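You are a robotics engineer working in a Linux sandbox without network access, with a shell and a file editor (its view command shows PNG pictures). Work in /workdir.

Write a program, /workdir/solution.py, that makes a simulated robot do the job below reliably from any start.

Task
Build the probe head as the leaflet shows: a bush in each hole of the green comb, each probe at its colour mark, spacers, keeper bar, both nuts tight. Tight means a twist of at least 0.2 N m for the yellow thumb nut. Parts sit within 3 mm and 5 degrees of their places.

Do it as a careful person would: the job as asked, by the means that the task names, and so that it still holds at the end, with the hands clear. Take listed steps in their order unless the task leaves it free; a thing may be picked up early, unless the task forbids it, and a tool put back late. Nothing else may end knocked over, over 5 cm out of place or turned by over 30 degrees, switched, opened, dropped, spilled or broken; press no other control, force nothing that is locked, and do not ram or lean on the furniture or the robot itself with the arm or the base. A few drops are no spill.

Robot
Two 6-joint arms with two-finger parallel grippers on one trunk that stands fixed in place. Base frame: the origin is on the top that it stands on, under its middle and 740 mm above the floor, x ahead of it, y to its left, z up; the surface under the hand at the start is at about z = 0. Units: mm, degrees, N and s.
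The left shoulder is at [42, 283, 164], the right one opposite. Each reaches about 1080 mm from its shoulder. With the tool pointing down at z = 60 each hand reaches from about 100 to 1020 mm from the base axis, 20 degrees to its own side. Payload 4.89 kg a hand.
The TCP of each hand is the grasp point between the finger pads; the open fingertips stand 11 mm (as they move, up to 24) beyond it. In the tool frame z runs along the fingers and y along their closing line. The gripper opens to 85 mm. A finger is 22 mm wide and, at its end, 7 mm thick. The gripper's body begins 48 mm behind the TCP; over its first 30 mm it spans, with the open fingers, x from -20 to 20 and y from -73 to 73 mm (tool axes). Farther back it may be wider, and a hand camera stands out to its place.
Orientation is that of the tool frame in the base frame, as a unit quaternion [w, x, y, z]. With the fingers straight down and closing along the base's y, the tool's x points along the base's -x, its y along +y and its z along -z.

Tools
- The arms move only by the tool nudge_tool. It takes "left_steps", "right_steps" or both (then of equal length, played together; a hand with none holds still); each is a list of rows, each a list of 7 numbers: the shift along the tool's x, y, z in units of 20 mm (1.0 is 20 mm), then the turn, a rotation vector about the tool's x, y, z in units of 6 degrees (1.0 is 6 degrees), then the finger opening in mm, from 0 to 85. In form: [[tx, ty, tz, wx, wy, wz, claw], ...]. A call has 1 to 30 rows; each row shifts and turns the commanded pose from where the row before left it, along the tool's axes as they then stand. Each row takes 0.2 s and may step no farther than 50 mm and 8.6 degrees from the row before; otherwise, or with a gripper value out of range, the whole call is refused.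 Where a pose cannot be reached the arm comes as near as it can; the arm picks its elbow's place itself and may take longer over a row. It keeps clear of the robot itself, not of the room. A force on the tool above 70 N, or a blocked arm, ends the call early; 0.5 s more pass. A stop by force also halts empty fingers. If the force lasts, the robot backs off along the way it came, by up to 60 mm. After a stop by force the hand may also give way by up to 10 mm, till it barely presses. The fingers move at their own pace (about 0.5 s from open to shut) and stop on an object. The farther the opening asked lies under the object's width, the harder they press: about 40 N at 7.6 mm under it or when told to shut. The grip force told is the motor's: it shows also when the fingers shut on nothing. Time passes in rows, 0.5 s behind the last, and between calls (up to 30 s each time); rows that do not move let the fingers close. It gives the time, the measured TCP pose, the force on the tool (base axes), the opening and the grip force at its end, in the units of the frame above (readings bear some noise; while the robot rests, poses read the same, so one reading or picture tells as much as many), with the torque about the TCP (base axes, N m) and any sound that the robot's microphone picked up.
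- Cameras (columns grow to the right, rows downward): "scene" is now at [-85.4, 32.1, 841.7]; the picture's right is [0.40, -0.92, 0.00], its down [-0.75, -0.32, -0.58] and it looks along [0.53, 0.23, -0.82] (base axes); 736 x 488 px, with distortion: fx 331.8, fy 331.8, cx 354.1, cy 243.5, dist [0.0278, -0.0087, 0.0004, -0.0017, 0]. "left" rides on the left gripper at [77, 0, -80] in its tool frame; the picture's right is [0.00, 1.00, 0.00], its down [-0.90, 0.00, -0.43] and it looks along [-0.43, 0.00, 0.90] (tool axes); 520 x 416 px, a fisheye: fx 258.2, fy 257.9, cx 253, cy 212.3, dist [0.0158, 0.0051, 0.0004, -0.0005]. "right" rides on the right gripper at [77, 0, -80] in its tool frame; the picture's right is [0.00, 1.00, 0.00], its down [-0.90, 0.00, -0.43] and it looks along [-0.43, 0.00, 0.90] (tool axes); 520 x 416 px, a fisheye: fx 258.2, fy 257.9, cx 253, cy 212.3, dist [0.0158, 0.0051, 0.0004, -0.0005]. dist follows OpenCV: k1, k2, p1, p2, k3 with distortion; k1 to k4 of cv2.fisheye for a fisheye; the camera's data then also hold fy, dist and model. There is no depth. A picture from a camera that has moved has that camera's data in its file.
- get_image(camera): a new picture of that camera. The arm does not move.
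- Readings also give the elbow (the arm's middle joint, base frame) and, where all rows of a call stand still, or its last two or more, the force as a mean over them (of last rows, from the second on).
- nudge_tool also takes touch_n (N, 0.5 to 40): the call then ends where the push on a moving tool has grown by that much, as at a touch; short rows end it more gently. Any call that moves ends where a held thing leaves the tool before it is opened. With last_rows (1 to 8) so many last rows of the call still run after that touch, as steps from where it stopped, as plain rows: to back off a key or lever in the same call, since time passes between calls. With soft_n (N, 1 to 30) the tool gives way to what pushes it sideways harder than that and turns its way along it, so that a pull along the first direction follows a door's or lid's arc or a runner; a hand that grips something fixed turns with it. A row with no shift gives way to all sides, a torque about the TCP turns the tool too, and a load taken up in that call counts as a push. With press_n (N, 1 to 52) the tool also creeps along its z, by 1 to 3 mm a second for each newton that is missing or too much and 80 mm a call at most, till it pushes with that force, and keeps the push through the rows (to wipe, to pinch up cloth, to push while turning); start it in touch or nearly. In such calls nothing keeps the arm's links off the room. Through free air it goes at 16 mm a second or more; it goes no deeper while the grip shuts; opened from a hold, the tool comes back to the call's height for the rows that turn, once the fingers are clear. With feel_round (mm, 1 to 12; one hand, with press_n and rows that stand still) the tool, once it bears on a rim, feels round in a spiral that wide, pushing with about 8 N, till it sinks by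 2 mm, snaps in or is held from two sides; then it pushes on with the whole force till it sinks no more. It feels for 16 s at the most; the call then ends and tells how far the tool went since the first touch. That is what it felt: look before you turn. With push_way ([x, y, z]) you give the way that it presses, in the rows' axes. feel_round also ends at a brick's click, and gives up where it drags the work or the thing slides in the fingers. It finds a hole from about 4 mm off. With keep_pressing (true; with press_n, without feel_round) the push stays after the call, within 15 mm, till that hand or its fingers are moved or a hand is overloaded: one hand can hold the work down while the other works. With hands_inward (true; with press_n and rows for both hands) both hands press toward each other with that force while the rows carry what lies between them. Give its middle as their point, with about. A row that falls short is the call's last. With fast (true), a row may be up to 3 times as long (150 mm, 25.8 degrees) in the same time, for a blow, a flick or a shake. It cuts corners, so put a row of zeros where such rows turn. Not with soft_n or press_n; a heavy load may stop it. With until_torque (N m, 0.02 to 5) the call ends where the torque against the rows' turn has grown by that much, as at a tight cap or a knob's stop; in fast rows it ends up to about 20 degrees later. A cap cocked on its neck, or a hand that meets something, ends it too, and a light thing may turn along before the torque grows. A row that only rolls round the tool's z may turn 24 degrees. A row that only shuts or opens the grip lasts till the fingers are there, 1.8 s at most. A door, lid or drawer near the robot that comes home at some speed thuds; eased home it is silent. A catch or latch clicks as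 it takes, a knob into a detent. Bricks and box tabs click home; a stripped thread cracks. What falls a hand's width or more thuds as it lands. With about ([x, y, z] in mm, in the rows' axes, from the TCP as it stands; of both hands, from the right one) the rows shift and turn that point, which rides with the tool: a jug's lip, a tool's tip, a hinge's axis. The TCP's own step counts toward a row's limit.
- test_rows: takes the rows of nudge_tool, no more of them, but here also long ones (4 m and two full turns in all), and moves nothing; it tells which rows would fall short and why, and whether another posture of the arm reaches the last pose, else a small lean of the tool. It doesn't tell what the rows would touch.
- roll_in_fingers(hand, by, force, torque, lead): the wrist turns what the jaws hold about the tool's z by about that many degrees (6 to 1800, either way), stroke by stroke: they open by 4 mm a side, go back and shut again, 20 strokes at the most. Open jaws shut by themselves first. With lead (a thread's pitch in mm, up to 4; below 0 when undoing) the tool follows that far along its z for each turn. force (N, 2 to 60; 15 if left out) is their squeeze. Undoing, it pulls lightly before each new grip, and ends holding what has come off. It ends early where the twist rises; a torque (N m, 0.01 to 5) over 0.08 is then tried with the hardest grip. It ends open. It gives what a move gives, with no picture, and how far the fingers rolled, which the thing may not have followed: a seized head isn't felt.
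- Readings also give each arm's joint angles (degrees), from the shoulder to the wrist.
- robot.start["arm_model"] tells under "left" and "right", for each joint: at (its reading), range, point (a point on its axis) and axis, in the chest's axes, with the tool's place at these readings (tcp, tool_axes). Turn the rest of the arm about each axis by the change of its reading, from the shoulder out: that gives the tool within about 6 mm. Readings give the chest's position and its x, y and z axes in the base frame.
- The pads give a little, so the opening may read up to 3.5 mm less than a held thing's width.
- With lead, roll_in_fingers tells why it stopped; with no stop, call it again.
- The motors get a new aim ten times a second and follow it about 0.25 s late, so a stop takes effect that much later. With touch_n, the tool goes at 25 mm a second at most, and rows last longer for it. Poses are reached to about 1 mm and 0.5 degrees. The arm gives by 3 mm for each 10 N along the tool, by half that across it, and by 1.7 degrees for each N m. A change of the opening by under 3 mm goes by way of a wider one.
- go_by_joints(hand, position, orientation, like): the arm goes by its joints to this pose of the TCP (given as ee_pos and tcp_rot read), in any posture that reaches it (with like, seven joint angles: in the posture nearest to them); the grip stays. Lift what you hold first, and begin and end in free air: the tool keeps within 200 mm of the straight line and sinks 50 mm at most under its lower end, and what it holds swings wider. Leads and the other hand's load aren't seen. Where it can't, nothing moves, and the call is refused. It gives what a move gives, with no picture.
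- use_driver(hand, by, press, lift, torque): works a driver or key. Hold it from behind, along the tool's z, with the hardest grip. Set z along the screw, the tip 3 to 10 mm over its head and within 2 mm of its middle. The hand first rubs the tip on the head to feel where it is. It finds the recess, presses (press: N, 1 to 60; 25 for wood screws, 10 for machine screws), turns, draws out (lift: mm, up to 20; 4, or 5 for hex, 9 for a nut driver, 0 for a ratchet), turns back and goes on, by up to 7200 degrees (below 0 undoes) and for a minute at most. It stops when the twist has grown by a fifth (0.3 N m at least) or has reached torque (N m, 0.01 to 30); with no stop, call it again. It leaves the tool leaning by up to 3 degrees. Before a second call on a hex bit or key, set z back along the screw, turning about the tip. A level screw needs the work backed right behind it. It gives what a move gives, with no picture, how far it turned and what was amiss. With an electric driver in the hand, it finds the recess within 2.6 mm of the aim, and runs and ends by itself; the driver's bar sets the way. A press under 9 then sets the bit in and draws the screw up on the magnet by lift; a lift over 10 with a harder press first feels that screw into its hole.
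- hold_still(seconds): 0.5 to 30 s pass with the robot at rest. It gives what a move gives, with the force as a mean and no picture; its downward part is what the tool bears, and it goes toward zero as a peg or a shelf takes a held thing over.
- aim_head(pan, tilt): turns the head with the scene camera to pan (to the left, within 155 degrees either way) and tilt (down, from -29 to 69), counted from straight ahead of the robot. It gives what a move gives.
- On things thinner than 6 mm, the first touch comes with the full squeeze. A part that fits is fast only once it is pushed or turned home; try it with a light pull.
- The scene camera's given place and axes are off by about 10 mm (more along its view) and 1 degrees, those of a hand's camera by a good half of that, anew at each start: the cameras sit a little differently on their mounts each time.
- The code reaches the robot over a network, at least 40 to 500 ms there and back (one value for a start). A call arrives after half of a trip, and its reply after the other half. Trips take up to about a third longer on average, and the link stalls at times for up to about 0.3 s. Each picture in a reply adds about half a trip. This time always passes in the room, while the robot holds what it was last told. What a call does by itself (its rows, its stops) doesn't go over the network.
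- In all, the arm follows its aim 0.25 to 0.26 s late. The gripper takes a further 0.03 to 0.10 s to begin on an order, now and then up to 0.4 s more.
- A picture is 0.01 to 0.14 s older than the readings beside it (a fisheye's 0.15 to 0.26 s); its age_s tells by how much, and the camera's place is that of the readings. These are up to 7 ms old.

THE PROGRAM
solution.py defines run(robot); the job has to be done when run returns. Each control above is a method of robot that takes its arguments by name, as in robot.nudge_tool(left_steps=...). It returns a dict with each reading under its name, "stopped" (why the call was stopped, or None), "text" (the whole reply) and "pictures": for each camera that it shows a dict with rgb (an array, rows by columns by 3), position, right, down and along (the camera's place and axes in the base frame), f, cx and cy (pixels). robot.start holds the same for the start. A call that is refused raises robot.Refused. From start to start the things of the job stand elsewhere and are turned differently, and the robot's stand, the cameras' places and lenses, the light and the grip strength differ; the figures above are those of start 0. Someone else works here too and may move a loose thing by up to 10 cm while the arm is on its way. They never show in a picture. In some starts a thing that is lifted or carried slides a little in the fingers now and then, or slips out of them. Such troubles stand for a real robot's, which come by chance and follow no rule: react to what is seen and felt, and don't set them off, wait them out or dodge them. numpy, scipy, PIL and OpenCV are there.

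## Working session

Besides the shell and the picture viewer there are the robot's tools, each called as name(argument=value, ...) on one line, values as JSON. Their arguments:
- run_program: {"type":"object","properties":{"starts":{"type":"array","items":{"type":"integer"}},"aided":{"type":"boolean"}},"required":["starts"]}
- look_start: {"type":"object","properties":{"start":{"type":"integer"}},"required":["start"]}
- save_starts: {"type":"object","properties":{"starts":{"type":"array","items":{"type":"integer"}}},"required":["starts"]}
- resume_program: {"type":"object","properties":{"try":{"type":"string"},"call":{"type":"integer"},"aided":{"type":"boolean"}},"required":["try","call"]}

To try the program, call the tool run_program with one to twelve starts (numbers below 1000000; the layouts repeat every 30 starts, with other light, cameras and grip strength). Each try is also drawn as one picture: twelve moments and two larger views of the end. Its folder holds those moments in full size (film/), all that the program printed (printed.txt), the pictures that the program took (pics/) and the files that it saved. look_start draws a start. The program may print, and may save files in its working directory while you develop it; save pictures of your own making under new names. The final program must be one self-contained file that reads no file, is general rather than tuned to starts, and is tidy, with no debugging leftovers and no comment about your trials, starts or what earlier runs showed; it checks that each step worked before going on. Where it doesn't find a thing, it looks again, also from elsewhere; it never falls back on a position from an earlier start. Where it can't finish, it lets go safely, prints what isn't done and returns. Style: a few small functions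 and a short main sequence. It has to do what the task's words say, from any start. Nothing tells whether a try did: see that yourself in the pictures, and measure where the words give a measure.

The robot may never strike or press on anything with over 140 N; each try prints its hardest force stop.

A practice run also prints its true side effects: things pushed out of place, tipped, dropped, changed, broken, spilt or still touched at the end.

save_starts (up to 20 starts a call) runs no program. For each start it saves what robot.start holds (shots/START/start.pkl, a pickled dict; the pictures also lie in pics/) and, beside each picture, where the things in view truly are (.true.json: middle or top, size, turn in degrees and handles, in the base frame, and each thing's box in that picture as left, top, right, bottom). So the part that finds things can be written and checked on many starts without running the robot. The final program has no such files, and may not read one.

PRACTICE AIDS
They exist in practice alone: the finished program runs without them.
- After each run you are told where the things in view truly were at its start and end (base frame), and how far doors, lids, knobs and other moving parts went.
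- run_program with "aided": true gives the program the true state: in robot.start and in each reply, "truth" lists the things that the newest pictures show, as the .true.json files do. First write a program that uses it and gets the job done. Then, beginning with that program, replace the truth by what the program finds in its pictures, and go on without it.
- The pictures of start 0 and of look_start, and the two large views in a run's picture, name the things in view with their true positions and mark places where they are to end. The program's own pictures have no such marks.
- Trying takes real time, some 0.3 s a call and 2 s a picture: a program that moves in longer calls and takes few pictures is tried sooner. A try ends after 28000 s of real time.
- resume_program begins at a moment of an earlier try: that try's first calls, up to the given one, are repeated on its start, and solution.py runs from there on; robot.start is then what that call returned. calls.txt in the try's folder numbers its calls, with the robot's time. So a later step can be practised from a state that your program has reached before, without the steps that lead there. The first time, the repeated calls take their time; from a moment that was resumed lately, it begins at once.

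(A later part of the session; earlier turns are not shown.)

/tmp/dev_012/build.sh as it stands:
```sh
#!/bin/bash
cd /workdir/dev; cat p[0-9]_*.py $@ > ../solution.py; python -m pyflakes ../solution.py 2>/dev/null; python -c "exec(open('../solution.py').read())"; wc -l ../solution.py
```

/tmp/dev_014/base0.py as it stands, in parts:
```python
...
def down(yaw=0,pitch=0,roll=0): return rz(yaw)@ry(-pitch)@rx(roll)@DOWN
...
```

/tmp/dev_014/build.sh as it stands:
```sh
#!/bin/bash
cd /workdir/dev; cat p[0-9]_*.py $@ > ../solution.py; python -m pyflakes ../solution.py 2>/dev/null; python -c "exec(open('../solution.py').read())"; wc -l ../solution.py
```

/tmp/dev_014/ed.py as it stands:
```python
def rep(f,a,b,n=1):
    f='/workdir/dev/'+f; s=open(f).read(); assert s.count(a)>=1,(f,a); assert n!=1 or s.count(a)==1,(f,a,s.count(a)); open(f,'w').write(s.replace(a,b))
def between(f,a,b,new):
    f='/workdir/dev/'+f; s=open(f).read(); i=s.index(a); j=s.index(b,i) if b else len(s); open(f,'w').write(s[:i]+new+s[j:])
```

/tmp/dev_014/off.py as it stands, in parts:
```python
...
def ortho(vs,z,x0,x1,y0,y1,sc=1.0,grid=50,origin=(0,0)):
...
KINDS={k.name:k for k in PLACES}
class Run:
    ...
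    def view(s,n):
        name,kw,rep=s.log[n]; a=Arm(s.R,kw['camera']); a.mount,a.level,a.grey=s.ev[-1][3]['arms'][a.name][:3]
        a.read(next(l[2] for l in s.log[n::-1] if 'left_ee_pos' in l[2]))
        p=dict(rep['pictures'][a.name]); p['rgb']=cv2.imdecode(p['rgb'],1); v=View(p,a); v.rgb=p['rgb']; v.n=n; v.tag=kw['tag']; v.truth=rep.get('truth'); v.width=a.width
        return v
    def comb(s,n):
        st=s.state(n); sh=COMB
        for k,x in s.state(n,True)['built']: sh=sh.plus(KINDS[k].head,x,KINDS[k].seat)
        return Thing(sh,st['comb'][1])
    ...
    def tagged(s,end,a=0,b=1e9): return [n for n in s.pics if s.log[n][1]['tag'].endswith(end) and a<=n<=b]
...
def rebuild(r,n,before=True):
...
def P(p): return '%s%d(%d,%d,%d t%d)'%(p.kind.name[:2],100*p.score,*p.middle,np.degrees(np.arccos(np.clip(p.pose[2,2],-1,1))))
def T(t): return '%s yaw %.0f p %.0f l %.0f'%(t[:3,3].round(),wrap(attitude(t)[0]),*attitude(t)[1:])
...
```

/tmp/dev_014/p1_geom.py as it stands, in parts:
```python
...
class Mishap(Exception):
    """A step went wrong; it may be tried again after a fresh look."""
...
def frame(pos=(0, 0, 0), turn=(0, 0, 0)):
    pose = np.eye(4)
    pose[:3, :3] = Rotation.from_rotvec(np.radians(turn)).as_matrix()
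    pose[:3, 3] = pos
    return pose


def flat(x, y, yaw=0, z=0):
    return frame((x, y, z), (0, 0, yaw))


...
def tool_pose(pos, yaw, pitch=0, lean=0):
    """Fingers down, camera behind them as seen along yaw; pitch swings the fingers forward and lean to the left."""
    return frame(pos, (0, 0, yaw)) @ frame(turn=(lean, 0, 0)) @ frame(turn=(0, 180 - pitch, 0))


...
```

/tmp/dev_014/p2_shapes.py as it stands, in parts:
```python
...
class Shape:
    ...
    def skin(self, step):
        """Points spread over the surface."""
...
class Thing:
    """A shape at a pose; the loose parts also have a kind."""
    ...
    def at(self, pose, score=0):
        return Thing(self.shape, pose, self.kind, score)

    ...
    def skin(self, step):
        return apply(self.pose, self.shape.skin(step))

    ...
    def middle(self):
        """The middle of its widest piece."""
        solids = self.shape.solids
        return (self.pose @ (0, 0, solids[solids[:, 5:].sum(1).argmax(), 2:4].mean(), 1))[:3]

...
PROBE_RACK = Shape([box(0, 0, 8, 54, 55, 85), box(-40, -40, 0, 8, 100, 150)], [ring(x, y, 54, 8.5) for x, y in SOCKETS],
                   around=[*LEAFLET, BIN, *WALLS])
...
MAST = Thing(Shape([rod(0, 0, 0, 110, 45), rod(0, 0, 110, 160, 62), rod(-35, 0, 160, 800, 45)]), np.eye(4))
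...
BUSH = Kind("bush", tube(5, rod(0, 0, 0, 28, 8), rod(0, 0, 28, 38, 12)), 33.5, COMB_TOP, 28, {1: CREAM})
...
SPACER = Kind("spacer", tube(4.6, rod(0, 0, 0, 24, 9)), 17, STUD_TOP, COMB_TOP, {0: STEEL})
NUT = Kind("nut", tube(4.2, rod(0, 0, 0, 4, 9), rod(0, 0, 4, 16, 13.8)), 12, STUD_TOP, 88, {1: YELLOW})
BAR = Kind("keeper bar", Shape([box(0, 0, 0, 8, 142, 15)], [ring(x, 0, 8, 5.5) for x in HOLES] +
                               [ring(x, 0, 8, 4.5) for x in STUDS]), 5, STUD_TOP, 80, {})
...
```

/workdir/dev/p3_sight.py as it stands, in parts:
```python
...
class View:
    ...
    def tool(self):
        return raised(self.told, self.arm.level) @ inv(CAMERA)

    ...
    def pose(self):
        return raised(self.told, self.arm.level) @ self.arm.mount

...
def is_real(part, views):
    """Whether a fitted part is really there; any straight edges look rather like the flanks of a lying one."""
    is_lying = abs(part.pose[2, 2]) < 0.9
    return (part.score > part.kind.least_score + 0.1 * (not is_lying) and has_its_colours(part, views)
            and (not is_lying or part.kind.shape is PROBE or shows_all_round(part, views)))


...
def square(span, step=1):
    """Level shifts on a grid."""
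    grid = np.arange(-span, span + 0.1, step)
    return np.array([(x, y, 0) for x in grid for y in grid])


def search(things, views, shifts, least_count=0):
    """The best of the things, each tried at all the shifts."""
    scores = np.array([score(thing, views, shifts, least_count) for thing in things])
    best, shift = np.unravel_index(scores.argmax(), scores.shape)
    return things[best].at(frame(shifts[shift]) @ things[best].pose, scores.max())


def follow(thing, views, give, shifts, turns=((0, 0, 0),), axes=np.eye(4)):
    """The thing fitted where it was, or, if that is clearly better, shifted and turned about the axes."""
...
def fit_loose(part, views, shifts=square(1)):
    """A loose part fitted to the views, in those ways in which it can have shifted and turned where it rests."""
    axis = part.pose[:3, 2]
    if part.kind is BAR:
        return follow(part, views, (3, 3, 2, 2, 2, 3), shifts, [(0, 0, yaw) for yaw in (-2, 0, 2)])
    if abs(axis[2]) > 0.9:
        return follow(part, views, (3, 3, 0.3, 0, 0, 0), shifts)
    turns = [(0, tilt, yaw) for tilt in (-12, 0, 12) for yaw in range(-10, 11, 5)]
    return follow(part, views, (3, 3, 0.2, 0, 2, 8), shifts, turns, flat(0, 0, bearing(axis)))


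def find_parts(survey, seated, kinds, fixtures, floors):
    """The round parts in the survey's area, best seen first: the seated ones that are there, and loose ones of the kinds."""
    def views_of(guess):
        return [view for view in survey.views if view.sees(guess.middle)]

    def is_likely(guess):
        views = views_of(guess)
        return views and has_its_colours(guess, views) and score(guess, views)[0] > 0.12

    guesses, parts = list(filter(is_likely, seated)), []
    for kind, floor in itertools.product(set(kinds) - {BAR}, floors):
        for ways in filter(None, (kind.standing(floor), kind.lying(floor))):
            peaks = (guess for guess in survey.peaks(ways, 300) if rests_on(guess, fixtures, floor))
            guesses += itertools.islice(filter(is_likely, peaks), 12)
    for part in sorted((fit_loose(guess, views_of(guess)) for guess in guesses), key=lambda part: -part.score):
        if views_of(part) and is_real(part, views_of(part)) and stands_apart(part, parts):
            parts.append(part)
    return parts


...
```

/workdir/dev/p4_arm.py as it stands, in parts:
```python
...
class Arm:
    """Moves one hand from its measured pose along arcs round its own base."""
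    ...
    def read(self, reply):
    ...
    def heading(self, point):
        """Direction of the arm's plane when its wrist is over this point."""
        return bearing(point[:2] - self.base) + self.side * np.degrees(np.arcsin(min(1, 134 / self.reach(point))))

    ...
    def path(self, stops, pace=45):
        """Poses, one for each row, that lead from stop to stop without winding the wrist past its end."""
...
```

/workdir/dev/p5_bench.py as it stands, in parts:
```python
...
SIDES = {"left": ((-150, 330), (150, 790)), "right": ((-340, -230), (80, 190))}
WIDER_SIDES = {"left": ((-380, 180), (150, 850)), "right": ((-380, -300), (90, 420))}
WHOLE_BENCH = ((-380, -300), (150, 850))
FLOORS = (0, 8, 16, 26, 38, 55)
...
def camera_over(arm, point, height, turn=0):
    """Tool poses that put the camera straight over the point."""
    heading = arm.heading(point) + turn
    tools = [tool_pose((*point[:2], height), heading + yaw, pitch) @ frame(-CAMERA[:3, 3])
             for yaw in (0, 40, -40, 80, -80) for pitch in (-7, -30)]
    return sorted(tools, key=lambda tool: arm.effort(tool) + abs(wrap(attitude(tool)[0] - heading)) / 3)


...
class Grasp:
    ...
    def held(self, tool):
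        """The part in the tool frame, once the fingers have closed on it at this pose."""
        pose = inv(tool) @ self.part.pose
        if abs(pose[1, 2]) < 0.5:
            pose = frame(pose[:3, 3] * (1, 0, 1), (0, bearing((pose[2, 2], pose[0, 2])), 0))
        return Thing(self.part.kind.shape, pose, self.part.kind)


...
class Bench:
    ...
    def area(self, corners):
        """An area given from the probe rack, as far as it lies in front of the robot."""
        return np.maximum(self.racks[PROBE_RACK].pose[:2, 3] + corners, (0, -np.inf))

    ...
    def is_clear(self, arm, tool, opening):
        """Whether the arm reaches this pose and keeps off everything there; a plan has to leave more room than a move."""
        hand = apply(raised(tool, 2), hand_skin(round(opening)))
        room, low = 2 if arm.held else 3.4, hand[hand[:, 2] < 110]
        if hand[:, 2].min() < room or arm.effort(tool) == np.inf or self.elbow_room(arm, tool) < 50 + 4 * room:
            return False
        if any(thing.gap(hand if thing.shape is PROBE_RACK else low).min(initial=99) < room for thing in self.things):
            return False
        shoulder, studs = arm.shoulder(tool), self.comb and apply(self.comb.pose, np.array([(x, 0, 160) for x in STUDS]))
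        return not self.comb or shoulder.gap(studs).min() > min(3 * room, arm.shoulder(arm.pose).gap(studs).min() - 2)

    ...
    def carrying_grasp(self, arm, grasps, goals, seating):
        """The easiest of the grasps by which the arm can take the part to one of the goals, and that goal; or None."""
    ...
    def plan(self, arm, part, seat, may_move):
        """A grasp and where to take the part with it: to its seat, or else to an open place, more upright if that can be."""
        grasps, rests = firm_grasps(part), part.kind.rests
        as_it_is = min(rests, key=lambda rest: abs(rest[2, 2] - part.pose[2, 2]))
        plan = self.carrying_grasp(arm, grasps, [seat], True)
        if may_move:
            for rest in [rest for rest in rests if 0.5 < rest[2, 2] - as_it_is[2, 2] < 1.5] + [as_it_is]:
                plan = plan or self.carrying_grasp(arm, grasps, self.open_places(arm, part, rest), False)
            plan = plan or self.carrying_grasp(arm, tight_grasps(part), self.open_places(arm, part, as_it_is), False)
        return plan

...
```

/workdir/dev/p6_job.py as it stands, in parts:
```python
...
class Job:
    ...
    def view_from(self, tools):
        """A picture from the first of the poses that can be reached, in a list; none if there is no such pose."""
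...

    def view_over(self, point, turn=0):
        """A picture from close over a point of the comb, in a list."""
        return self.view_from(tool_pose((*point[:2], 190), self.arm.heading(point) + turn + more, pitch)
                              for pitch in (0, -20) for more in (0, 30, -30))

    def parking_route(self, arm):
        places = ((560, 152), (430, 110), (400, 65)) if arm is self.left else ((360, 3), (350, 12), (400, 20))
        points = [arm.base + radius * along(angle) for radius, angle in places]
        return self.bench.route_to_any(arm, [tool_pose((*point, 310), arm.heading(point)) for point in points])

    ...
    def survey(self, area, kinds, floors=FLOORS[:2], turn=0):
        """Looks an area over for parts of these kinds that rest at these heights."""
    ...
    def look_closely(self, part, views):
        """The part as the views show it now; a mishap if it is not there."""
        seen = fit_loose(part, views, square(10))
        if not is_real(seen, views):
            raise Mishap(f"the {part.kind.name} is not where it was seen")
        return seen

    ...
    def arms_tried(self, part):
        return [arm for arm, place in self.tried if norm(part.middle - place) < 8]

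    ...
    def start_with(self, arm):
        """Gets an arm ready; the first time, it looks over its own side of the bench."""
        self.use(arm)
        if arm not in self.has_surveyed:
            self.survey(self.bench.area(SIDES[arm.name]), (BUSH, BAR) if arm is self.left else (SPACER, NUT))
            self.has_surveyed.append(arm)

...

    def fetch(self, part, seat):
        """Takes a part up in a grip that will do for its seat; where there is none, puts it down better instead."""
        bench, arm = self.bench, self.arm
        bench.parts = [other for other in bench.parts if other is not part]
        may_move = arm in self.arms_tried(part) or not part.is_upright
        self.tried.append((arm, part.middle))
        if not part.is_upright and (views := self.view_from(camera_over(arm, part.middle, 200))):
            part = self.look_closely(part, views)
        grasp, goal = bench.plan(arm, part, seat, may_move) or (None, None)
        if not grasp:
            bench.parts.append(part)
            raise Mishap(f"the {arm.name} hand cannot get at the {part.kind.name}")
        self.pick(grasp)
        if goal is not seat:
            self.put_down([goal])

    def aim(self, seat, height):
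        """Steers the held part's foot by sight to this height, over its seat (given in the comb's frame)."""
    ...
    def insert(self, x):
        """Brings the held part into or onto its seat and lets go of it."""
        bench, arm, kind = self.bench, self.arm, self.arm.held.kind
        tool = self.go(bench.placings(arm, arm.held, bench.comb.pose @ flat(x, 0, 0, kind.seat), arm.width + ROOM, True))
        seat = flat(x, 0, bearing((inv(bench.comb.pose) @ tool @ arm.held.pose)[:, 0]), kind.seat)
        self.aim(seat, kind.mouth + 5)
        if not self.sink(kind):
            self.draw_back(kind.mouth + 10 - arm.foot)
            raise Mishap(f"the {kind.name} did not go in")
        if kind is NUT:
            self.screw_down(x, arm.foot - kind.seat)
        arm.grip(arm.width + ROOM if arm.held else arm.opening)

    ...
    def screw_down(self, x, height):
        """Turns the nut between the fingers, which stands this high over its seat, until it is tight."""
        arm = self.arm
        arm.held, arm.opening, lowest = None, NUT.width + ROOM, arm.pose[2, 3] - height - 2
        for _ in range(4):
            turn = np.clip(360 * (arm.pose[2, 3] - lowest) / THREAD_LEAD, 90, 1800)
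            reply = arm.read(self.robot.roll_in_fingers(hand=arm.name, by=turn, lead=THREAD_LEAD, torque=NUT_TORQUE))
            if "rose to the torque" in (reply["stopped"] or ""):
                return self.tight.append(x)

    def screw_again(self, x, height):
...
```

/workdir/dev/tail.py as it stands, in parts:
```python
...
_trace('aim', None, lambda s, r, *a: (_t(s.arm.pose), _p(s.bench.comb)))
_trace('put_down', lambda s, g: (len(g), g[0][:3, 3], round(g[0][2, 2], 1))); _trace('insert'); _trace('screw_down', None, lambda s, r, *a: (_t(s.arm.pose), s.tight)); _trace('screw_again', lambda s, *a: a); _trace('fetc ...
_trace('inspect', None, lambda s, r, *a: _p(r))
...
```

```bash
cd /workdir; export OMP_NUM_THREADS=1; python - <<'E'
exec(open('/workdir/dev/ed.py').read())
rep('p3_sight.py','''    if abs(axis[2]) > 0.9:
        return follow(part, views, (3, 3, 0.3, 0, 0, 0), shifts)''','''    if abs(axis[2]) > 0.995:
        return follow(part, views, (3, 3, 0.3, 0, 0, 0), shifts)''')
rep('p3_sight.py','def find_parts(survey','''def fit_any_way(nut, views):
    """A nut fitted in the way of resting that shows best; from afar it looks much the same leaning or upside down."""
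    def resting(tilt, yaw):
        way = nut.at(flat(0, 0, yaw) @ frame(turn=(0, tilt, 0)))
        return way.at(frame((*(nut.middle - way.middle)[:2], floor - way.skin(4)[:, 2].min())) @ way.pose)

    floor = nut.skin(4)[:, 2].min()
    ways = [[resting(tilt, yaw) for yaw in range(0, 360, 20 if tilt % 180 else 360)] for tilt in (0, 10, 40, 90, 180)]
    fitted = [fit_loose(search(turned, views, square(9, 1.5)), views) for turned in ways]
    return max(fitted, key=lambda way: way.score + 0.07 * (way is fitted[0]))


def find_parts(survey''')
between('p6_job.py','    def view_over(self','    def parking_route','''    def view_over(self, point, turn=0, heights=(190,)):
        """A picture with the fingers close over a point, in a list."""
        return self.view_from(tool_pose((*point[:2], z), self.arm.heading(point) + turn + more, pitch)
                              for z in heights for pitch in (0, -20) for more in (0, 30, -30))

''')
between('p6_job.py','    def fetch(self','        grasp, goal = bench.plan','''    def examine(self, part):
        """The part after a second look from near by, if its way of resting is in doubt."""
        if part.kind is NUT:
            views = self.view_over(part.middle, 0, part.middle[2] + (60, 90, 120))
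            return self.look_closely(fit_any_way(part, views), views) if views else part
        views = [] if part.is_upright else self.view_from(camera_over(self.arm, part.middle, 200))
        return self.look_closely(part, views) if views else part

    def fetch(self, part, seat):
        """Takes a part up in a grip that will do for its seat; where there is none, puts it down better instead."""
        bench, arm = self.bench, self.arm
        bench.parts = [other for other in bench.parts if other is not part]
        self.tried.append((arm, part.middle))
        part = self.examine(part)
        may_move = self.arms_tried(part).count(arm) > 1 or not part.is_upright
''')
rep('p5_bench.py','''        plan = self.carrying_grasp(arm, grasps, [seat], True)
''','''        plan = self.carrying_grasp(arm, grasps, [seat], True) if part.is_upright or part.kind is not NUT else None
''')
rep('p6_job.py','''        self.aim(seat, kind.mouth + 5)
''','''        self.aim(seat, kind.mouth + 5)
        if kind is NUT and abs(arm.held.pose[0, 2]) > 0.12:
            raise Mishap("the nut has turned in the fingers")
''')
rep('p6_job.py','''            if "rose to the torque" in (reply["stopped"] or ""):
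                return self.tight.append(x)
''','''            if reply["stopped"]:
                self.tight += [x] * ("rose to the torque" in reply["stopped"])
                return
''')
E
sed -i "s/_trace('screw_again', lambda s, \*a: a); _trace('fetch')/_trace('screw_again', lambda s, *a: a); _trace('fetch'); _trace('examine', None, lambda s, r, p: (_p(p), _p(r)) if r is not p else '')/" dev/tail.py
rm -f /tmp/a.png; ls runs/014_start6 runs/014_start6/film | head -30; dev/pr.sh runs/014_start6 200 | awk '/=== spacer/{f=1} f' | grep -v "test \[" | head -40
```

```text
runs/014_start6:
calls.txt
events.pkl
film
film.png
log.pkl
pics
printed.txt
solution.py

runs/014_start6/film:
00_0s.png
01_29s.png
02_90s.png
03_115s.png
04_152s.png
05_230s.png
06_294s.png
07_406s.png
08_510s.png
09_627s.png
10_907s.png
11_978s.png
#399 567s add =========== spacer -128
#401 567s pick ('right', 'spacer [ 186.9 -192.7 8.5] t0 s0.71', '[ 189.9 -191.4 44. ] yaw 24 p -10.0 l 0.0')
#404 571s look_closely d [ 0.8 -0.4 -0. ] s0.67 
#406 574s look_closely d [ 0.1 -0. 0.3] s0.67 
#409 577s pick ('held [-1.8 0. 35.1] r [ 0. -9.6 0. ] s0.00', 17.3) 
#412 583s look_at_held held [-1.7 -0. 34.5] r [ 0. -9.6 0. ] s0.45 
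#414 586s look_at_held held [-1.7 -0.2 34.4] r [ 0. -9.6 0. ] s0.51 
#416 588s look_at_held held [-1.7 -0.3 34.3] r [ 0. -9.6 0. ] s0.53 
#417 589s aim ('[101.1 148.3 136.8] yaw -9 p -9.4 l 0.1', '[223.3 129.6 -0. ] t0 s0.52') 
#422 597s inspect spacer [ 96.9 149. 55.4] t0 s0.51 
#422 597s add =========== spacer 128
#424 597s pick ('right', 'spacer [ 91.7 -93. 0.5] t0 s0.62', '[ 91.7 -93. 34.5] yaw 54 p 0.0 l 0.0')
#427 601s look_closely d [ 1. -0. -0.] s0.69 
#430 605s look_closely d [ 0.1 -0.1 0. ] s0.70 
#433 608s pick ('held [-0.1 0. 33.9] r [ 0. -0.1 0. ] s0.00', 16.9) 
 #435 610s ['insert'] nudge z 184.2 [-0.4 -0.2 0. ] stopped in row 8 (right hand): the held thing left the tool; the commanded pose is now the measured one
Trying again: the spacer slipped out of the fingers.
#443 621s inspect None 
#455 632s survey (6 cpu)
#482 662s survey (14 cpu)
#519 713s survey (27 cpu)
#549 775s survey (20 cpu)
#585 834s survey (24 cpu)
#614 889s survey (19 cpu)
#650 949s survey (21 cpu)
Not done: no spacer is in sight. Still to be fitted: spacer, keeper bar, nut, nut.
#653 978s cpu 203
```

```bash
cd /workdir; export OMP_NUM_THREADS=1; python - <<'E'
exec(open('/workdir/dev/off.py').read())
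r=Run('014_start6'); vs=[r.view(n) for n in r.tagged('survey',440)]; print(len(vs))
im=ortho(vs,0,-330,520,-750,850,0.9,100); cv2.imwrite('/tmp/a.png',im); print(im.shape)
E
```

```text
64
(765, 1440, 3)
```

View /tmp/a.png

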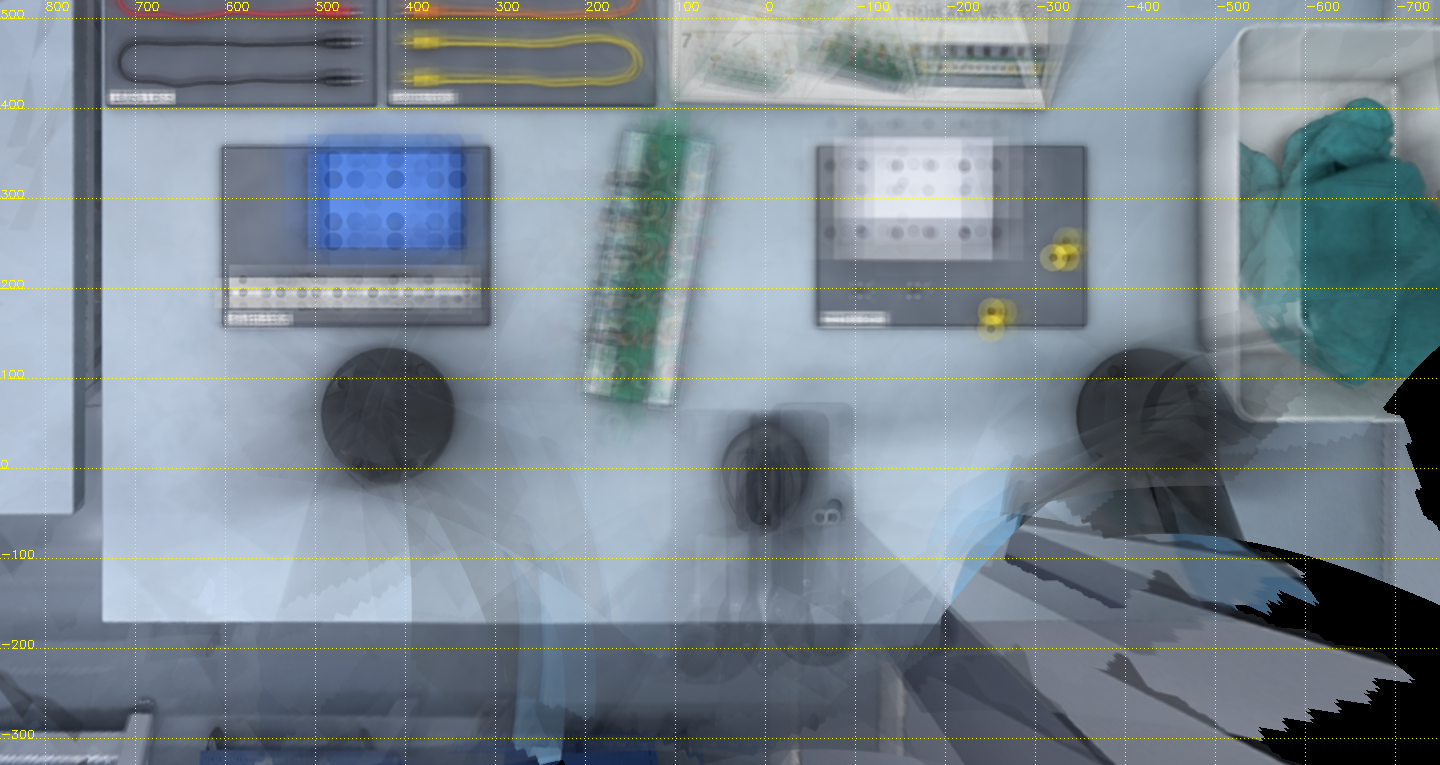

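View /workdir/runs/014_start6/film/11_978s.png

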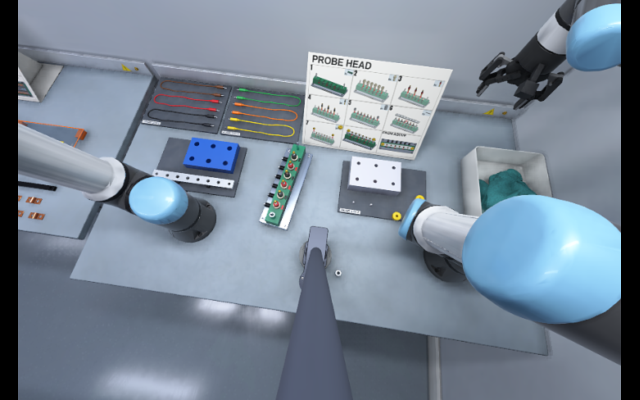

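```bash
cd /workdir; export OMP_NUM_THREADS=1; python - <<'E'
exec(open('/workdir/dev/ed.py').read())
rep('p5_bench.py','''WIDER_SIDES = {"left": ((-380, 180), (150, 850)), "right": ((-380, -300), (90, 420))}
WHOLE_BENCH = ((-380, -300), (150, 850))''','''WIDER_SIDES = {"left": ((-450, 180), (150, 880)), "right": ((-450, -300), (90, 400))}
WHOLE_BENCH = ((-450, -300), (150, 880))''')
rep('p5_bench.py','''        """An area given from the probe rack, as far as it lies in front of the robot."""
        return np.maximum(self.racks[PROBE_RACK].pose[:2, 3] + corners, (0, -np.inf))''','''        """An area whose corners are given from the probe rack."""
        return self.racks[PROBE_RACK].pose[:2, 3] + corners''')
rep('p6_job.py','''            self.survey(self.bench.area(SIDES[arm.name]), (BUSH, BAR) if arm is self.left else (SPACER, NUT))''','''            in_front = self.bench.area(SIDES[arm.name]).clip((0, -np.inf))
            self.survey(in_front, (BUSH, BAR) if arm is self.left else (SPACER, NUT))''')
rep('p5_bench.py','hand if thing.shape is PROBE_RACK else low','hand if thing.shape in (PROBE_RACK, MAST.shape) else low')
E
python - <<'E'
exec(open('/workdir/dev/off.py').read())
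import os,collections
R=collections.defaultdict(list)
for run in sorted(glob.glob('/workdir/runs/01[234]_*')):
    run=os.path.basename(run); r=Run(run); h=None
    for k,e in enumerate(r.ev):
        st=e[3]
        if e[1]=='aim' and e[2]=='out': h=st['arms'][st['arm']][3]
        if e[1]=='insert' and e[2]=='out' and h and not st['arms'][st['arm']][3] and h[0]!='nut':
            a=Arm(r.R,st['arm']); a.level=st['arms'][st['arm']][1]; a.read(r.log[e[0]][2])
            if a.width>10: R[h[0]].append((round((a.pose@h[1])[2,3]-KINDS[h[0]].seat,1),run[:3]+run[9:],e[0]))
        if e[1]=='insert' and e[2]=='out': h=None
for k,v in R.items(): print(k,len(v),np.percentile([x[0] for x in v],(0,50,90)),[(float(a),b,c) for a,b,c in sorted(v)[-7:]])
r=Run('014_start6'); job=rebuild(r,650); b=job.bench
for arm in (job.right,job.left):
    arm.pose=tool_pose((300,arm.side*200,250),arm.heading(np.array([300,arm.side*200])))
    for pt in ((-41,-77),(-100,0),(-120,-200),(-100,200),(-60,90)):
        t=time.time(); part=Thing(SPACER.shape,flat(*pt),SPACER); seat=b.comb.pose@flat(128,0,0,56); pl=b.plan(arm,part,seat,True); print(arm.name,pt,pl and (T(pl[0].tool),pl[1] is seat),'%.0fs'%(time.time()-t))
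E
```

```text
bush 202 [-1.4  1.2  2.4] [(7.9, '0141', 221), (9.0, '01446', 353), (9.1, '0121', 107), (9.6, '0136', 279), (10.2, '0126', 234), (11.4, '0146', 213), (13.7, '01446', 202)]
red probe 93 [-1.5  0.5  1.3] [(1.5, '01437', 261), (1.5, '0146', 294), (1.6, '01318', 248), (1.7, '0136', 345), (1.8, '0136', 410), (4.7, '0141', 288), (7.6, '0136', 379)]
black probe 93 [-1.8   0.5   1.76] [(2.3, '0133', 380), (2.5, '0141', 389), (3.0, '01437', 395), (3.4, '0129', 390), (22.5, '01448', 342), (25.3, '01445', 367), (28.6, '01212', 394)]
spacer 58 [-1.6   0.1   1.46] [(1.4, '0122', 430), (1.6, '01439', 499), (1.8, '01315', 471), (3.3, '01439', 453), (5.6, '01212', 539), (6.2, '01318', 424), (26.3, '0135', 405)]
keeper bar 26 [-2.    1.    1.55] [(1.2, '01318', 464), (1.3, '01446', 593), (1.4, '01439', 527), (1.5, '01317', 454), (1.6, '01442', 619), (1.7, '01430', 497), (2.7, '01313', 598)]
right (-41, -77) None 43s
right (-100, 0) None 48s
right (-120, -200) None 62s
right (-100, 200) ('[-100.  206.   36.] yaw 90 p -20 l 0', True) 13s
right (-60, 90) ('[-60.  98.  35.] yaw 90 p -40 l 0', True) 1s
left (-41, -77) ('[-41. -87.  34.] yaw -90 p -50 l 0', True) 0s
left (-100, 0) None 56s
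left (-120, -200) ('[-120. -206.   36.] yaw -90 p -20 l 0', True) 18s
left (-100, 200) ('[-100.  200.   34.] yaw -90 p 0 l 0', True) 0s
left (-60, 90) None 55s
```

```bash
cd /workdir; export OMP_NUM_THREADS=1; cat > /tmp/t28.py <<'E'
exec(open('/workdir/dev/off.py').read())
import os
runs=sorted(glob.glob('/workdir/runs/01[234]_*'))[int(sys.argv[1])::2]; n_up=0
for run in runs:
    run=os.path.basename(run); r=Run(run); start={}
    for k,e in enumerate(r.ev):
        if e[2]=='in': start[e[1]]=e[0]
        st=e[3]; h=st['arms'][st['arm']][3]
        if e[1]=='pick' and e[2]=='out' and h and h[0]=='nut':
            ns=[n for n in r.pics if start['pick']<n<=e[0]]; vs=[r.view(n) for n in ns]
            part=Thing(NUT.shape,vs[-1].tool@h[1],NUT); floor=8 if part.skin(3)[:,2].min()>4 else 0
            guess=Thing(NUT.shape,flat(*part.middle[:2]+(2,-2),0,floor),NUT); t=time.time()
            g=fit_any_way(guess,vs[:1]); seen=fit_loose(g,vs[:1],square(10)); ok=is_real(seen,vs[:1])
            if seen.is_upright and ok: n_up+=1
            else: print(run,e[0],P(part),P(g),P(seen),ok,'%.1fs'%(time.time()-t),flush=True)
print(n_up,'upright')
E
python /tmp/t28.py 0 >/tmp/o0 & python /tmp/t28.py 1 >/tmp/o1; wait; cat /tmp/o0 /tmp/o1
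```

```text
012_start15 585 nu0(249,-48,11 t0) nu78(248,-48,11 t11) nu79(248,-48,11 t12) True 0.3s
013_start15 631 nu0(254,-49,8 t0) nu75(248,-48,11 t11) nu75(248,-48,11 t12) True 0.4s
014_start39 711 nu0(277,-267,12 t0) nu71(279,-266,13 t39) nu71(279,-266,13 t39) True 0.4s
014_start39 732 nu0(170,-21,9 t0) nu60(169,-22,13 t50) nu60(169,-22,13 t50) True 0.4s
014_start39 824 nu0(393,314,10 t0) nu64(396,314,6 t180) nu64(396,314,6 t180) True 0.3s
32 upright
012_start9 668 nu0(278,-267,11 t0) nu63(278,-265,13 t38) nu63(278,-265,13 t38) True 0.3s
013_start17 498 nu0(242,-123,15 t92) nu61(241,-123,13 t92) nu61(242,-123,13 t92) True 0.3s
013_start8 661 nu0(204,-245,15 t93) nu64(203,-244,13 t93) nu65(203,-244,13 t93) True 0.4s
35 upright
```

```bash
cd /workdir; dev/build.sh tail.py
```

```text
1549 ../solution.py
```

run_program(starts=[6,39,45,41,32,36,69,75,38,47,40,31], aided=true)

```text
start 6: the program ran to its end; ended at 1702 s after 977 calls; force stops 0; side effects: none; picture: runs/015_start6/film.png
truly, at the start (base frame, mm): green probe comb middle [135.0, 131.0, 49.0], turned -9.0 degrees; insulating bush middle [268.0, 475.0, 29.0], turned -90.0 degrees; red contact probe middle [268.0, -105.0, 50.0], turned -90.0 degrees; insulating bush middle [268.0, 415.0, 29.0], turned -90.0 degrees; black contact probe middle [328.0, -105.0, 50.0], turned -90.0 degrees; insulating bush middle [268.0, 355.0, 29.0], turned -90.0 degrees; red contact probe middle [268.0, -165.0, 50.0], turned -90.0 degrees; insulating bush middle [374.0, 512.0, 19.0], turned 85.0 degrees; black contact probe middle [328.0, -165.0, 50.0], turned -90.0 degrees; insulating bush middle [368.0, 372.0, 19.0], turned 76.0 degrees; red contact probe middle [268.0, -225.0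, 50.0], turned -90.0 degrees; insulating bush middle [387.0, 325.0, 19.0], turned 105.0 degrees; black contact probe middle [328.0, -225.0, 50.0], turned -90.0 degrees; keeper bar middle [198.0, 455.0, 22.0], turned -90.0 degrees; steel spacer middle [93.0, -93.0, 12.0], turned -145.0 degrees; steel spacer middle [188.0, -193.0, 20.0], turned 15.0 degrees
truly, at the end (base frame, mm): green probe comb middle [222.0, 130.0, 49.0], turned -10.0 degrees; red contact probe middle [204.0, 134.0, 62.0], turned -137.0 degrees; black contact probe middle [239.0, 127.0, 62.0], turned -137.0 degrees; red contact probe middle [134.0, 145.0, 62.0], turned -115.0 degrees; insulating bush middle [275.0, 121.0, 47.0], turned 36.0 degrees; black contact probe middle [169.0, 140.0, 62.0], turned -121.0 degrees; insulating bush middle [310.0, 116.0, 47.0], turned 58.0 degrees; red contact probe middle [275.0, 121.0, 62.0], turned -119.0 degrees; black contact probe middle [310.0, 116.0, 62.0], turned -49.0 degrees; keeper bar middle [221.0, 130.0, 84.0], turned -10.0 degrees; steel spacer middle [348.0, 109.0, 68.0], turned 131.0 degrees; yellow thumb nut middle [96.0, 152.0, 96.0], turned -39.0 degrees; yellow thumb nut middle [348.0, 109.0, 96.0], turned 165.0 degrees; teal t-shirt middle [253.0, -594.0, 45.0], its own corners (two of the hem, then the upper outer ends) [[257.0, -691.0, 8.0], [235.0, -583.0, 6.0], [392.0, -673.0, 16.0], [186.0, -661.0, 5.0]], the middle of its top edge [297.0, -491.0, 9.0], 12% lying open; laundry bin middle [281.0, -589.0, 45.0], turned 0.0 degrees; probe head leaflet middle [498.0, -105.0, 133.0], turned -91.0 degrees
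n, or is held from two sides; the commanded pose is now the measured one
   #970 1602s ['screw_down'] roll_ z 121.9 [-0.7 -0.6 -1. ] fingers rolled: 990.0 | strokes: 7
   #971 1670s ['screw_down'] roll_ z 119.7 [-0.5 -0.8 -0.3] fingers rolled: 1080.0 | strokes: 7
   #972 1694s ['screw_down'] roll_ z 118.9 [-0.7 -0.3 -0.5] fingers rolled: 124.0 | strokes: 3 | stopped: the twist at the wrist rose to the torque asked for
#972 1694s screw_down ('[348.6 109.3 118.8] yaw 8 p -1.4 l -0.2', [-128, 128]) 
#975 1696s inspect nut [348.1 108.8  87.5] t0 s0.66 
The probe head is built.
#977 1702s cpu 248
.........................................................................................................................................................................................................................................................................................................................................................................................................................................................................................................................................................................................................................................................................................................................................................................................................................................................................................................................................................................................................................................................................................................................................................................................................................................................................................................................................................................................................................................................................................................................................................................................................................................................................................................................................................................................................................................................................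...................................................................................................

start 39: the program ran to its end; ended at 1586 s after 727 calls; force stops 0; side effects: none; picture: runs/015_start39/film.png
truly, at the start (base frame, mm): green probe comb middle [208.0, 220.0, 49.0], turned 44.0 degrees; insulating bush middle [368.0, 575.0, 29.0], turned -90.0 degrees; red contact probe middle [368.0, -5.0, 50.0], turned -90.0 degrees; insulating bush middle [367.0, 454.0, 29.0], turned -19.0 degrees; black contact probe middle [428.0, -5.0, 50.0], turned -90.0 degrees; insulating bush middle [413.0, 358.0, 19.0], turned 101.0 degrees; red contact probe middle [368.0, -65.0, 50.0], turned -90.0 degrees; insulating bush middle [481.0, 597.0, 19.0], turned 98.0 degrees; black contact probe middle [428.0, -65.0, 50.0], turned -90.0 degrees; insulating bush middle [473.0, 513.0, 19.0], turned 69.0 degrees; red contact probe middle [368.0, -125.0, 50.0], turned -90.0 degrees; insulating bush middle [471.0, 425.0, 19.0], turned 175.0 degrees; black contact probe middle [428.0, -125.0, 50.0], turned -90.0 degrees; keeper bar middle [298.0, 555.0, 22.0], turned -90.0 degrees; steel spacer middle [246.0, -4.0, 8.0], turned -88.0 degrees; steel spacer middle [324.0, -96.0, 20.0], turned -65.0 degrees
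truly, at the end (base frame, mm): green probe comb middle [238.0, 202.0, 49.0], turned 44.0 degrees; insulating bush middle [199.0, 165.0, 47.0], turned -98.0 degrees; red contact probe middle [224.0, 190.0, 62.0], turned -82.0 degrees; insulating bush middle [173.0, 139.0, 47.0], turned -12.0 degrees; black contact probe middle [250.0, 214.0, 62.0], turned -83.0 degrees; insulating bush middle [251.0, 214.0, 47.0], turned 144.0 degrees; red contact probe middle [276.0, 239.0, 62.0], turned -27.0 degrees; insulating bush middle [225.0, 190.0, 47.0], turned 100.0 degrees; black contact probe middle [199.0, 165.0, 62.0], turned -66.0 degrees; insulating bush middle [277.0, 239.0, 47.0], turned 114.0 degrees; red contact probe middle [173.0, 138.0, 62.0], turned -66.0 degrees; black contact probe middle [302.0, 265.0, 62.0], turned -62.0 degrees; keeper bar middle [237.0, 202.0, 84.0], turned -136.0 degrees; steel spacer middle [146.0, 113.0, 68.0], turned -24.0 degrees; yellow thumb nut middle [146.0, 113.0, 96.0], turned -74.0 degrees; yellow thumb nut middle [168.0, -21.0, 8.0], turned 67.0 degrees
69,-19) 
Trying again: the right arm cannot get out of the way.
#724 1572s inspect None 
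#724 1572s survey nu90(169,-19) 
Trying again: the right arm cannot get out of the way.
#725 1576s inspect None 
#725 1576s survey nu90(169,-19) 
Trying again: the right arm cannot get out of the way.
#726 1581s inspect None 
#726 1581s survey nu90(169,-19) 
Trying again: the right arm cannot get out of the way.
#727 1586s inspect None 
#727 1586s survey nu90(169,-19) 
Trying again: the right arm cannot get out of the way.
Not done: the nut could not be fitted. Still to be fitted: nut.
#727 1586s cpu 261
..................................................................................................................................................................................................................................................................................................................................................................................................................................................................................................................................................................................................................................................................................................................................................................................................................................................................................................................................................................................................................................................................................................................................................................................................................................................................................................................................................................................................................................................................................................................................................................................................................................................................................................................................................................................................................................................................................................................................................................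..........

start 45: the program ran to its end; ended at 1202 s after 587 calls; force stops 0; side effects: none; picture: runs/015_start45/film.png
truly, at the start (base frame, mm): green probe comb middle [314.0, 265.0, 49.0], turned -120.0 degrees; insulating bush middle [361.0, 633.0, 29.0], turned -87.0 degrees; red contact probe middle [368.0, 45.0, 50.0], turned -90.0 degrees; insulating bush middle [364.0, 573.0, 29.0], turned -87.0 degrees; black contact probe middle [428.0, 45.0, 50.0], turned -90.0 degrees; insulating bush middle [406.0, 482.0, 29.0], turned -128.0 degrees; red contact probe middle [368.0, -15.0, 50.0], turned -90.0 degrees; insulating bush middle [421.0, 636.0, 29.0], turned -87.0 degrees; black contact probe middle [428.0, -15.0, 50.0], turned -90.0 degrees; insulating bush middle [463.0, 579.0, 19.0], turned -156.0 degrees; red contact probe middle [368.0, -75.0, 50.0], turned -90.0 degrees; insulating bush middle [472.0, 425.0, 19.0], turned 26.0 degrees; black contact probe middle [428.0, -75.0, 50.0], turned -90.0 degrees; keeper bar middle [292.0, 609.0, 22.0], turned -87.0 degrees; steel spacer middle [278.0, 65.0, 20.0], turned -138.0 degrees; steel spacer middle [320.0, 15.0, 20.0], turned 135.0 degrees
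truly, at the end (base frame, mm): green probe comb middle [314.0, 264.0, 49.0], turned -121.0 degrees; red contact probe middle [286.0, 217.0, 62.0], turned -74.0 degrees; black contact probe middle [341.0, 310.0, 62.0], turned -61.0 degrees; red contact probe middle [323.0, 280.0, 62.0], turned -72.0 degrees; black contact probe middle [305.0, 248.0, 62.0], turned -60.0 degrees; black contact probe middle [268.0, 187.0, 62.0], turned -55.0 degrees; keeper bar middle [314.0, 264.0, 84.0], turned -121.0 degrees; steel spacer middle [249.0, 154.0, 68.0], turned -141.0 degrees; yellow thumb nut middle [379.0, 374.0, 96.0], turned -78.0 degrees; yellow thumb nut middle [248.0, 154.0, 96.0], turned -51.0 degrees; teal t-shirt middle [330.0, -428.0, 48.0], its own corners (two of the hem, then the upper outer ends) [[339.0, -522.0, 7.0], [312.0, -418.0, 6.0], [460.0, -509.0, 16.0], [271.0, -497.0, 5.0]], the middle of its top edge [363.0, -318.0, 9.0], 12% lying open; laundry bin middle [353.0, -420.0, 45.0], turned 0.0 degrees; probe kit board middle [358.0, -55.0, 27.0], turned -90.0 degrees
in, or is held from two sides; the commanded pose is now the measured one
   #579 1104s ['screw_down'] roll_ z 121.3 [0.3 0.  0.1] fingers rolled: 1140.0 | strokes: 7
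   #580 1163s ['screw_down'] roll_ z 117.3 [ 0.3  0.2 -0.5] fingers rolled: 900.0 | strokes: 6
   #581 1187s ['screw_down'] roll_ z 117.4 [-0.3 -0.5  0.2] fingers rolled: 141.0 | strokes: 3 | stopped: the twist at the wrist rose to the torque asked for
#581 1187s screw_down ('[248.  153.9 117.9] yaw -119 p 0.3 l -0.2', [-128, 128]) 
#584 1190s inspect nut [247.  153.7  87.2] t0 s0.72 
The probe head is built.
#587 1202s cpu 123
............................................................................................................................................................................................................................................................................................................................................................................................................................................................................................................................................................................................................................................................................................................................................................................................................................................................................................................................................................................................................................................................................................................................................................................................................................................................................................................................................................................................................................................................................................................................................................................................................................................................................................................................................................................................................................................................................................................................................................................

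start 41: the program ran to its end; ended at 1393 s after 689 calls; force stops 0; side effects: none; picture: runs/015_start41/film.png
truly, at the start (base frame, mm): green probe comb middle [261.0, 188.0, 49.0], turned -12.0 degrees; insulating bush middle [361.0, 568.0, 29.0], turned -92.0 degrees; red contact probe middle [368.0, -5.0, 50.0], turned -90.0 degrees; insulating bush middle [359.0, 508.0, 29.0], turned -92.0 degrees; black contact probe middle [428.0, -5.0, 50.0], turned -90.0 degrees; insulating bush middle [344.0, 413.0, 28.0], turned -87.0 degrees; red contact probe middle [368.0, -65.0, 50.0], turned -90.0 degrees; insulating bush middle [421.0, 566.0, 29.0], turned -92.0 degrees; black contact probe middle [428.0, -65.0, 50.0], turned -90.0 degrees; insulating bush middle [419.0, 506.0, 29.0], turned -92.0 degrees; red contact probe middle [368.0, -125.0, 50.0], turned -90.0 degrees; insulating bush middle [409.0, 372.0, 10.0], turned 175.0 degrees; black contact probe middle [428.0, -125.0, 50.0], turned -90.0 degrees; keeper bar middle [291.0, 550.0, 22.0], turned -92.0 degrees; steel spacer middle [175.0, -20.0, 12.0], turned 15.0 degrees; steel spacer middle [330.0, -103.0, 20.0], turned 70.0 degrees
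truly, at the end (base frame, mm): green probe comb middle [273.0, 145.0, 49.0], turned -12.0 degrees; insulating bush middle [290.0, 141.0, 47.0], turned -148.0 degrees; red contact probe middle [184.0, 163.0, 62.0], turned -133.0 degrees; black contact probe middle [290.0, 141.0, 62.0], turned -134.0 degrees; insulating bush middle [326.0, 133.0, 47.0], turned -176.0 degrees; red contact probe middle [325.0, 134.0, 62.0], turned -136.0 degrees; black contact probe middle [360.0, 127.0, 62.0], turned -137.0 degrees; red contact probe middle [255.0, 149.0, 62.0], turned -133.0 degrees; insulating bush middle [360.0, 127.0, 47.0], turned 49.0 degrees; black contact probe middle [219.0, 157.0, 62.0], turned -118.0 degrees; keeper bar middle [273.0, 145.0, 84.0], turned 168.0 degrees; steel spacer middle [397.0, 118.0, 68.0], turned 176.0 degrees; yellow thumb nut middle [147.0, 172.0, 96.0], turned 119.0 degrees; yellow thumb nut middle [398.0, 119.0, 96.0], turned -54.0 degrees; teal t-shirt middle [330.0, -478.0, 48.0], its own corners (two of the hem, then the upper outer ends) [[339.0, -572.0, 7.0], [312.0, -468.0, 6.0], [460.0, -559.0, 16.0], [271.0, -547.0, 5.0]], the middle of its top edge [363.0, -368.0, 9.0], 12% lying open; laundry bin middle [353.0, -470.0, 45.0], turned 0.0 degrees
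n, or is held from two sides; the commanded pose is now the measured one
   #682 1292s ['screw_down'] roll_ z 122.2 [-0.9  0.   0.3] fingers rolled: 990.0 | strokes: 7
   #683 1361s ['screw_down'] roll_ z 119.2 [ 0.  -0.2  0.9] fingers rolled: 1080.0 | strokes: 7
   #684 1384s ['screw_down'] roll_ z 119.0 [-0.3 -0.1 -0.3] fingers rolled: 100.0 | strokes: 3 | stopped: the twist at the wrist rose to the torque asked for
#684 1384s screw_down ('[398.3 118.6 118.6] yaw 14 p -0.6 l 0.4', [-128, 128]) 
#687 1387s inspect nut [397.6 119.3  87.5] t0 s0.68 
The probe head is built.
#689 1393s cpu 144
.........................................................................................................................................................................................................................................................................................................................................................................................................................................................................................................................................................................................................................................................................................................................................................................................................................................................................................................................................................................................................................................................................................................................................................................................................................................................................................................................................................................................................................................................................................................................................................................................................................................................................................................................................................................................................................................................................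...................................................................................................

start 32: the program ran to its end; ended at 1844 s after 811 calls; force stops 0; side effects: none; picture: runs/015_start32/film.png
truly, at the start (base frame, mm): green probe comb middle [306.0, 264.0, 49.0], turned -5.0 degrees; insulating bush middle [368.0, 575.0, 29.0], turned -90.0 degrees; red contact probe middle [368.0, -5.0, 50.0], turned -90.0 degrees; insulating bush middle [368.0, 515.0, 29.0], turned -90.0 degrees; black contact probe middle [428.0, -5.0, 50.0], turned -90.0 degrees; insulating bush middle [368.0, 455.0, 29.0], turned -90.0 degrees; red contact probe middle [368.0, -65.0, 50.0], turned -90.0 degrees; insulating bush middle [475.0, 578.0, 19.0], turned -7.0 degrees; black contact probe middle [428.0, -65.0, 50.0], turned -90.0 degrees; insulating bush middle [428.0, 515.0, 29.0], turned -90.0 degrees; red contact probe middle [368.0, -125.0, 50.0], turned -90.0 degrees; insulating bush middle [396.0, 406.0, 27.0], turned -142.0 degrees; black contact probe middle [428.0, -125.0, 50.0], turned -90.0 degrees; keeper bar middle [298.0, 555.0, 22.0], turned -90.0 degrees; steel spacer middle [322.0, -14.0, 20.0], turned -45.0 degrees; steel spacer middle [238.0, -42.0, 12.0], turned 14.0 degrees
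truly, at the end (base frame, mm): green probe comb middle [325.0, 192.0, 49.0], turned -5.0 degrees; red contact probe middle [306.0, 194.0, 62.0], turned -144.0 degrees; insulating bush middle [414.0, 184.0, 47.0], turned -26.0 degrees; black contact probe middle [271.0, 197.0, 62.0], turned -118.0 degrees; keeper bar middle [325.0, 192.0, 84.0], turned 175.0 degrees; steel spacer middle [452.0, 180.0, 68.0], turned -29.0 degrees; yellow thumb nut middle [197.0, 204.0, 96.0], turned 35.0 degrees; yellow thumb nut middle [452.0, 180.0, 96.0], turned 78.0 degrees; teal t-shirt middle [330.0, -478.0, 48.0], its own corners (two of the hem, then the upper outer ends) [[339.0, -572.0, 7.0], [312.0, -468.0, 6.0], [460.0, -559.0, 16.0], [271.0, -547.0, 5.0]], the middle of its top edge [363.0, -368.0, 9.0], 12% lying open; laundry bin middle [353.0, -470.0, 45.0], turned 0.0 degrees; probe kit board middle [358.0, -105.0, 27.0], turned -90.0 degrees
, or is held from two sides; the commanded pose is now the measured one
   #804 1741s ['screw_down'] roll_ z 119.3 [-0.2  0.1 -0.1] fingers rolled: 1000.0 | strokes: 7
   #805 1810s ['screw_down'] roll_ z 116.2 [-0.2 -0.1  0.3] fingers rolled: 1080.0 | strokes: 7
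   #806 1834s ['screw_down'] roll_ z 116.3 [-0.7 -0.3 -0.2] fingers rolled: 100.0 | strokes: 3 | stopped: the twist at the wrist rose to the torque asked for
#806 1834s screw_down ('[451.5 180.3 116.1] yaw 11 p -0.5 l 0.0', [-128, 128]) 
#809 1838s inspect nut [452.4 180.2  87.3] t0 s0.70 
The probe head is built.
#811 1844s cpu 231
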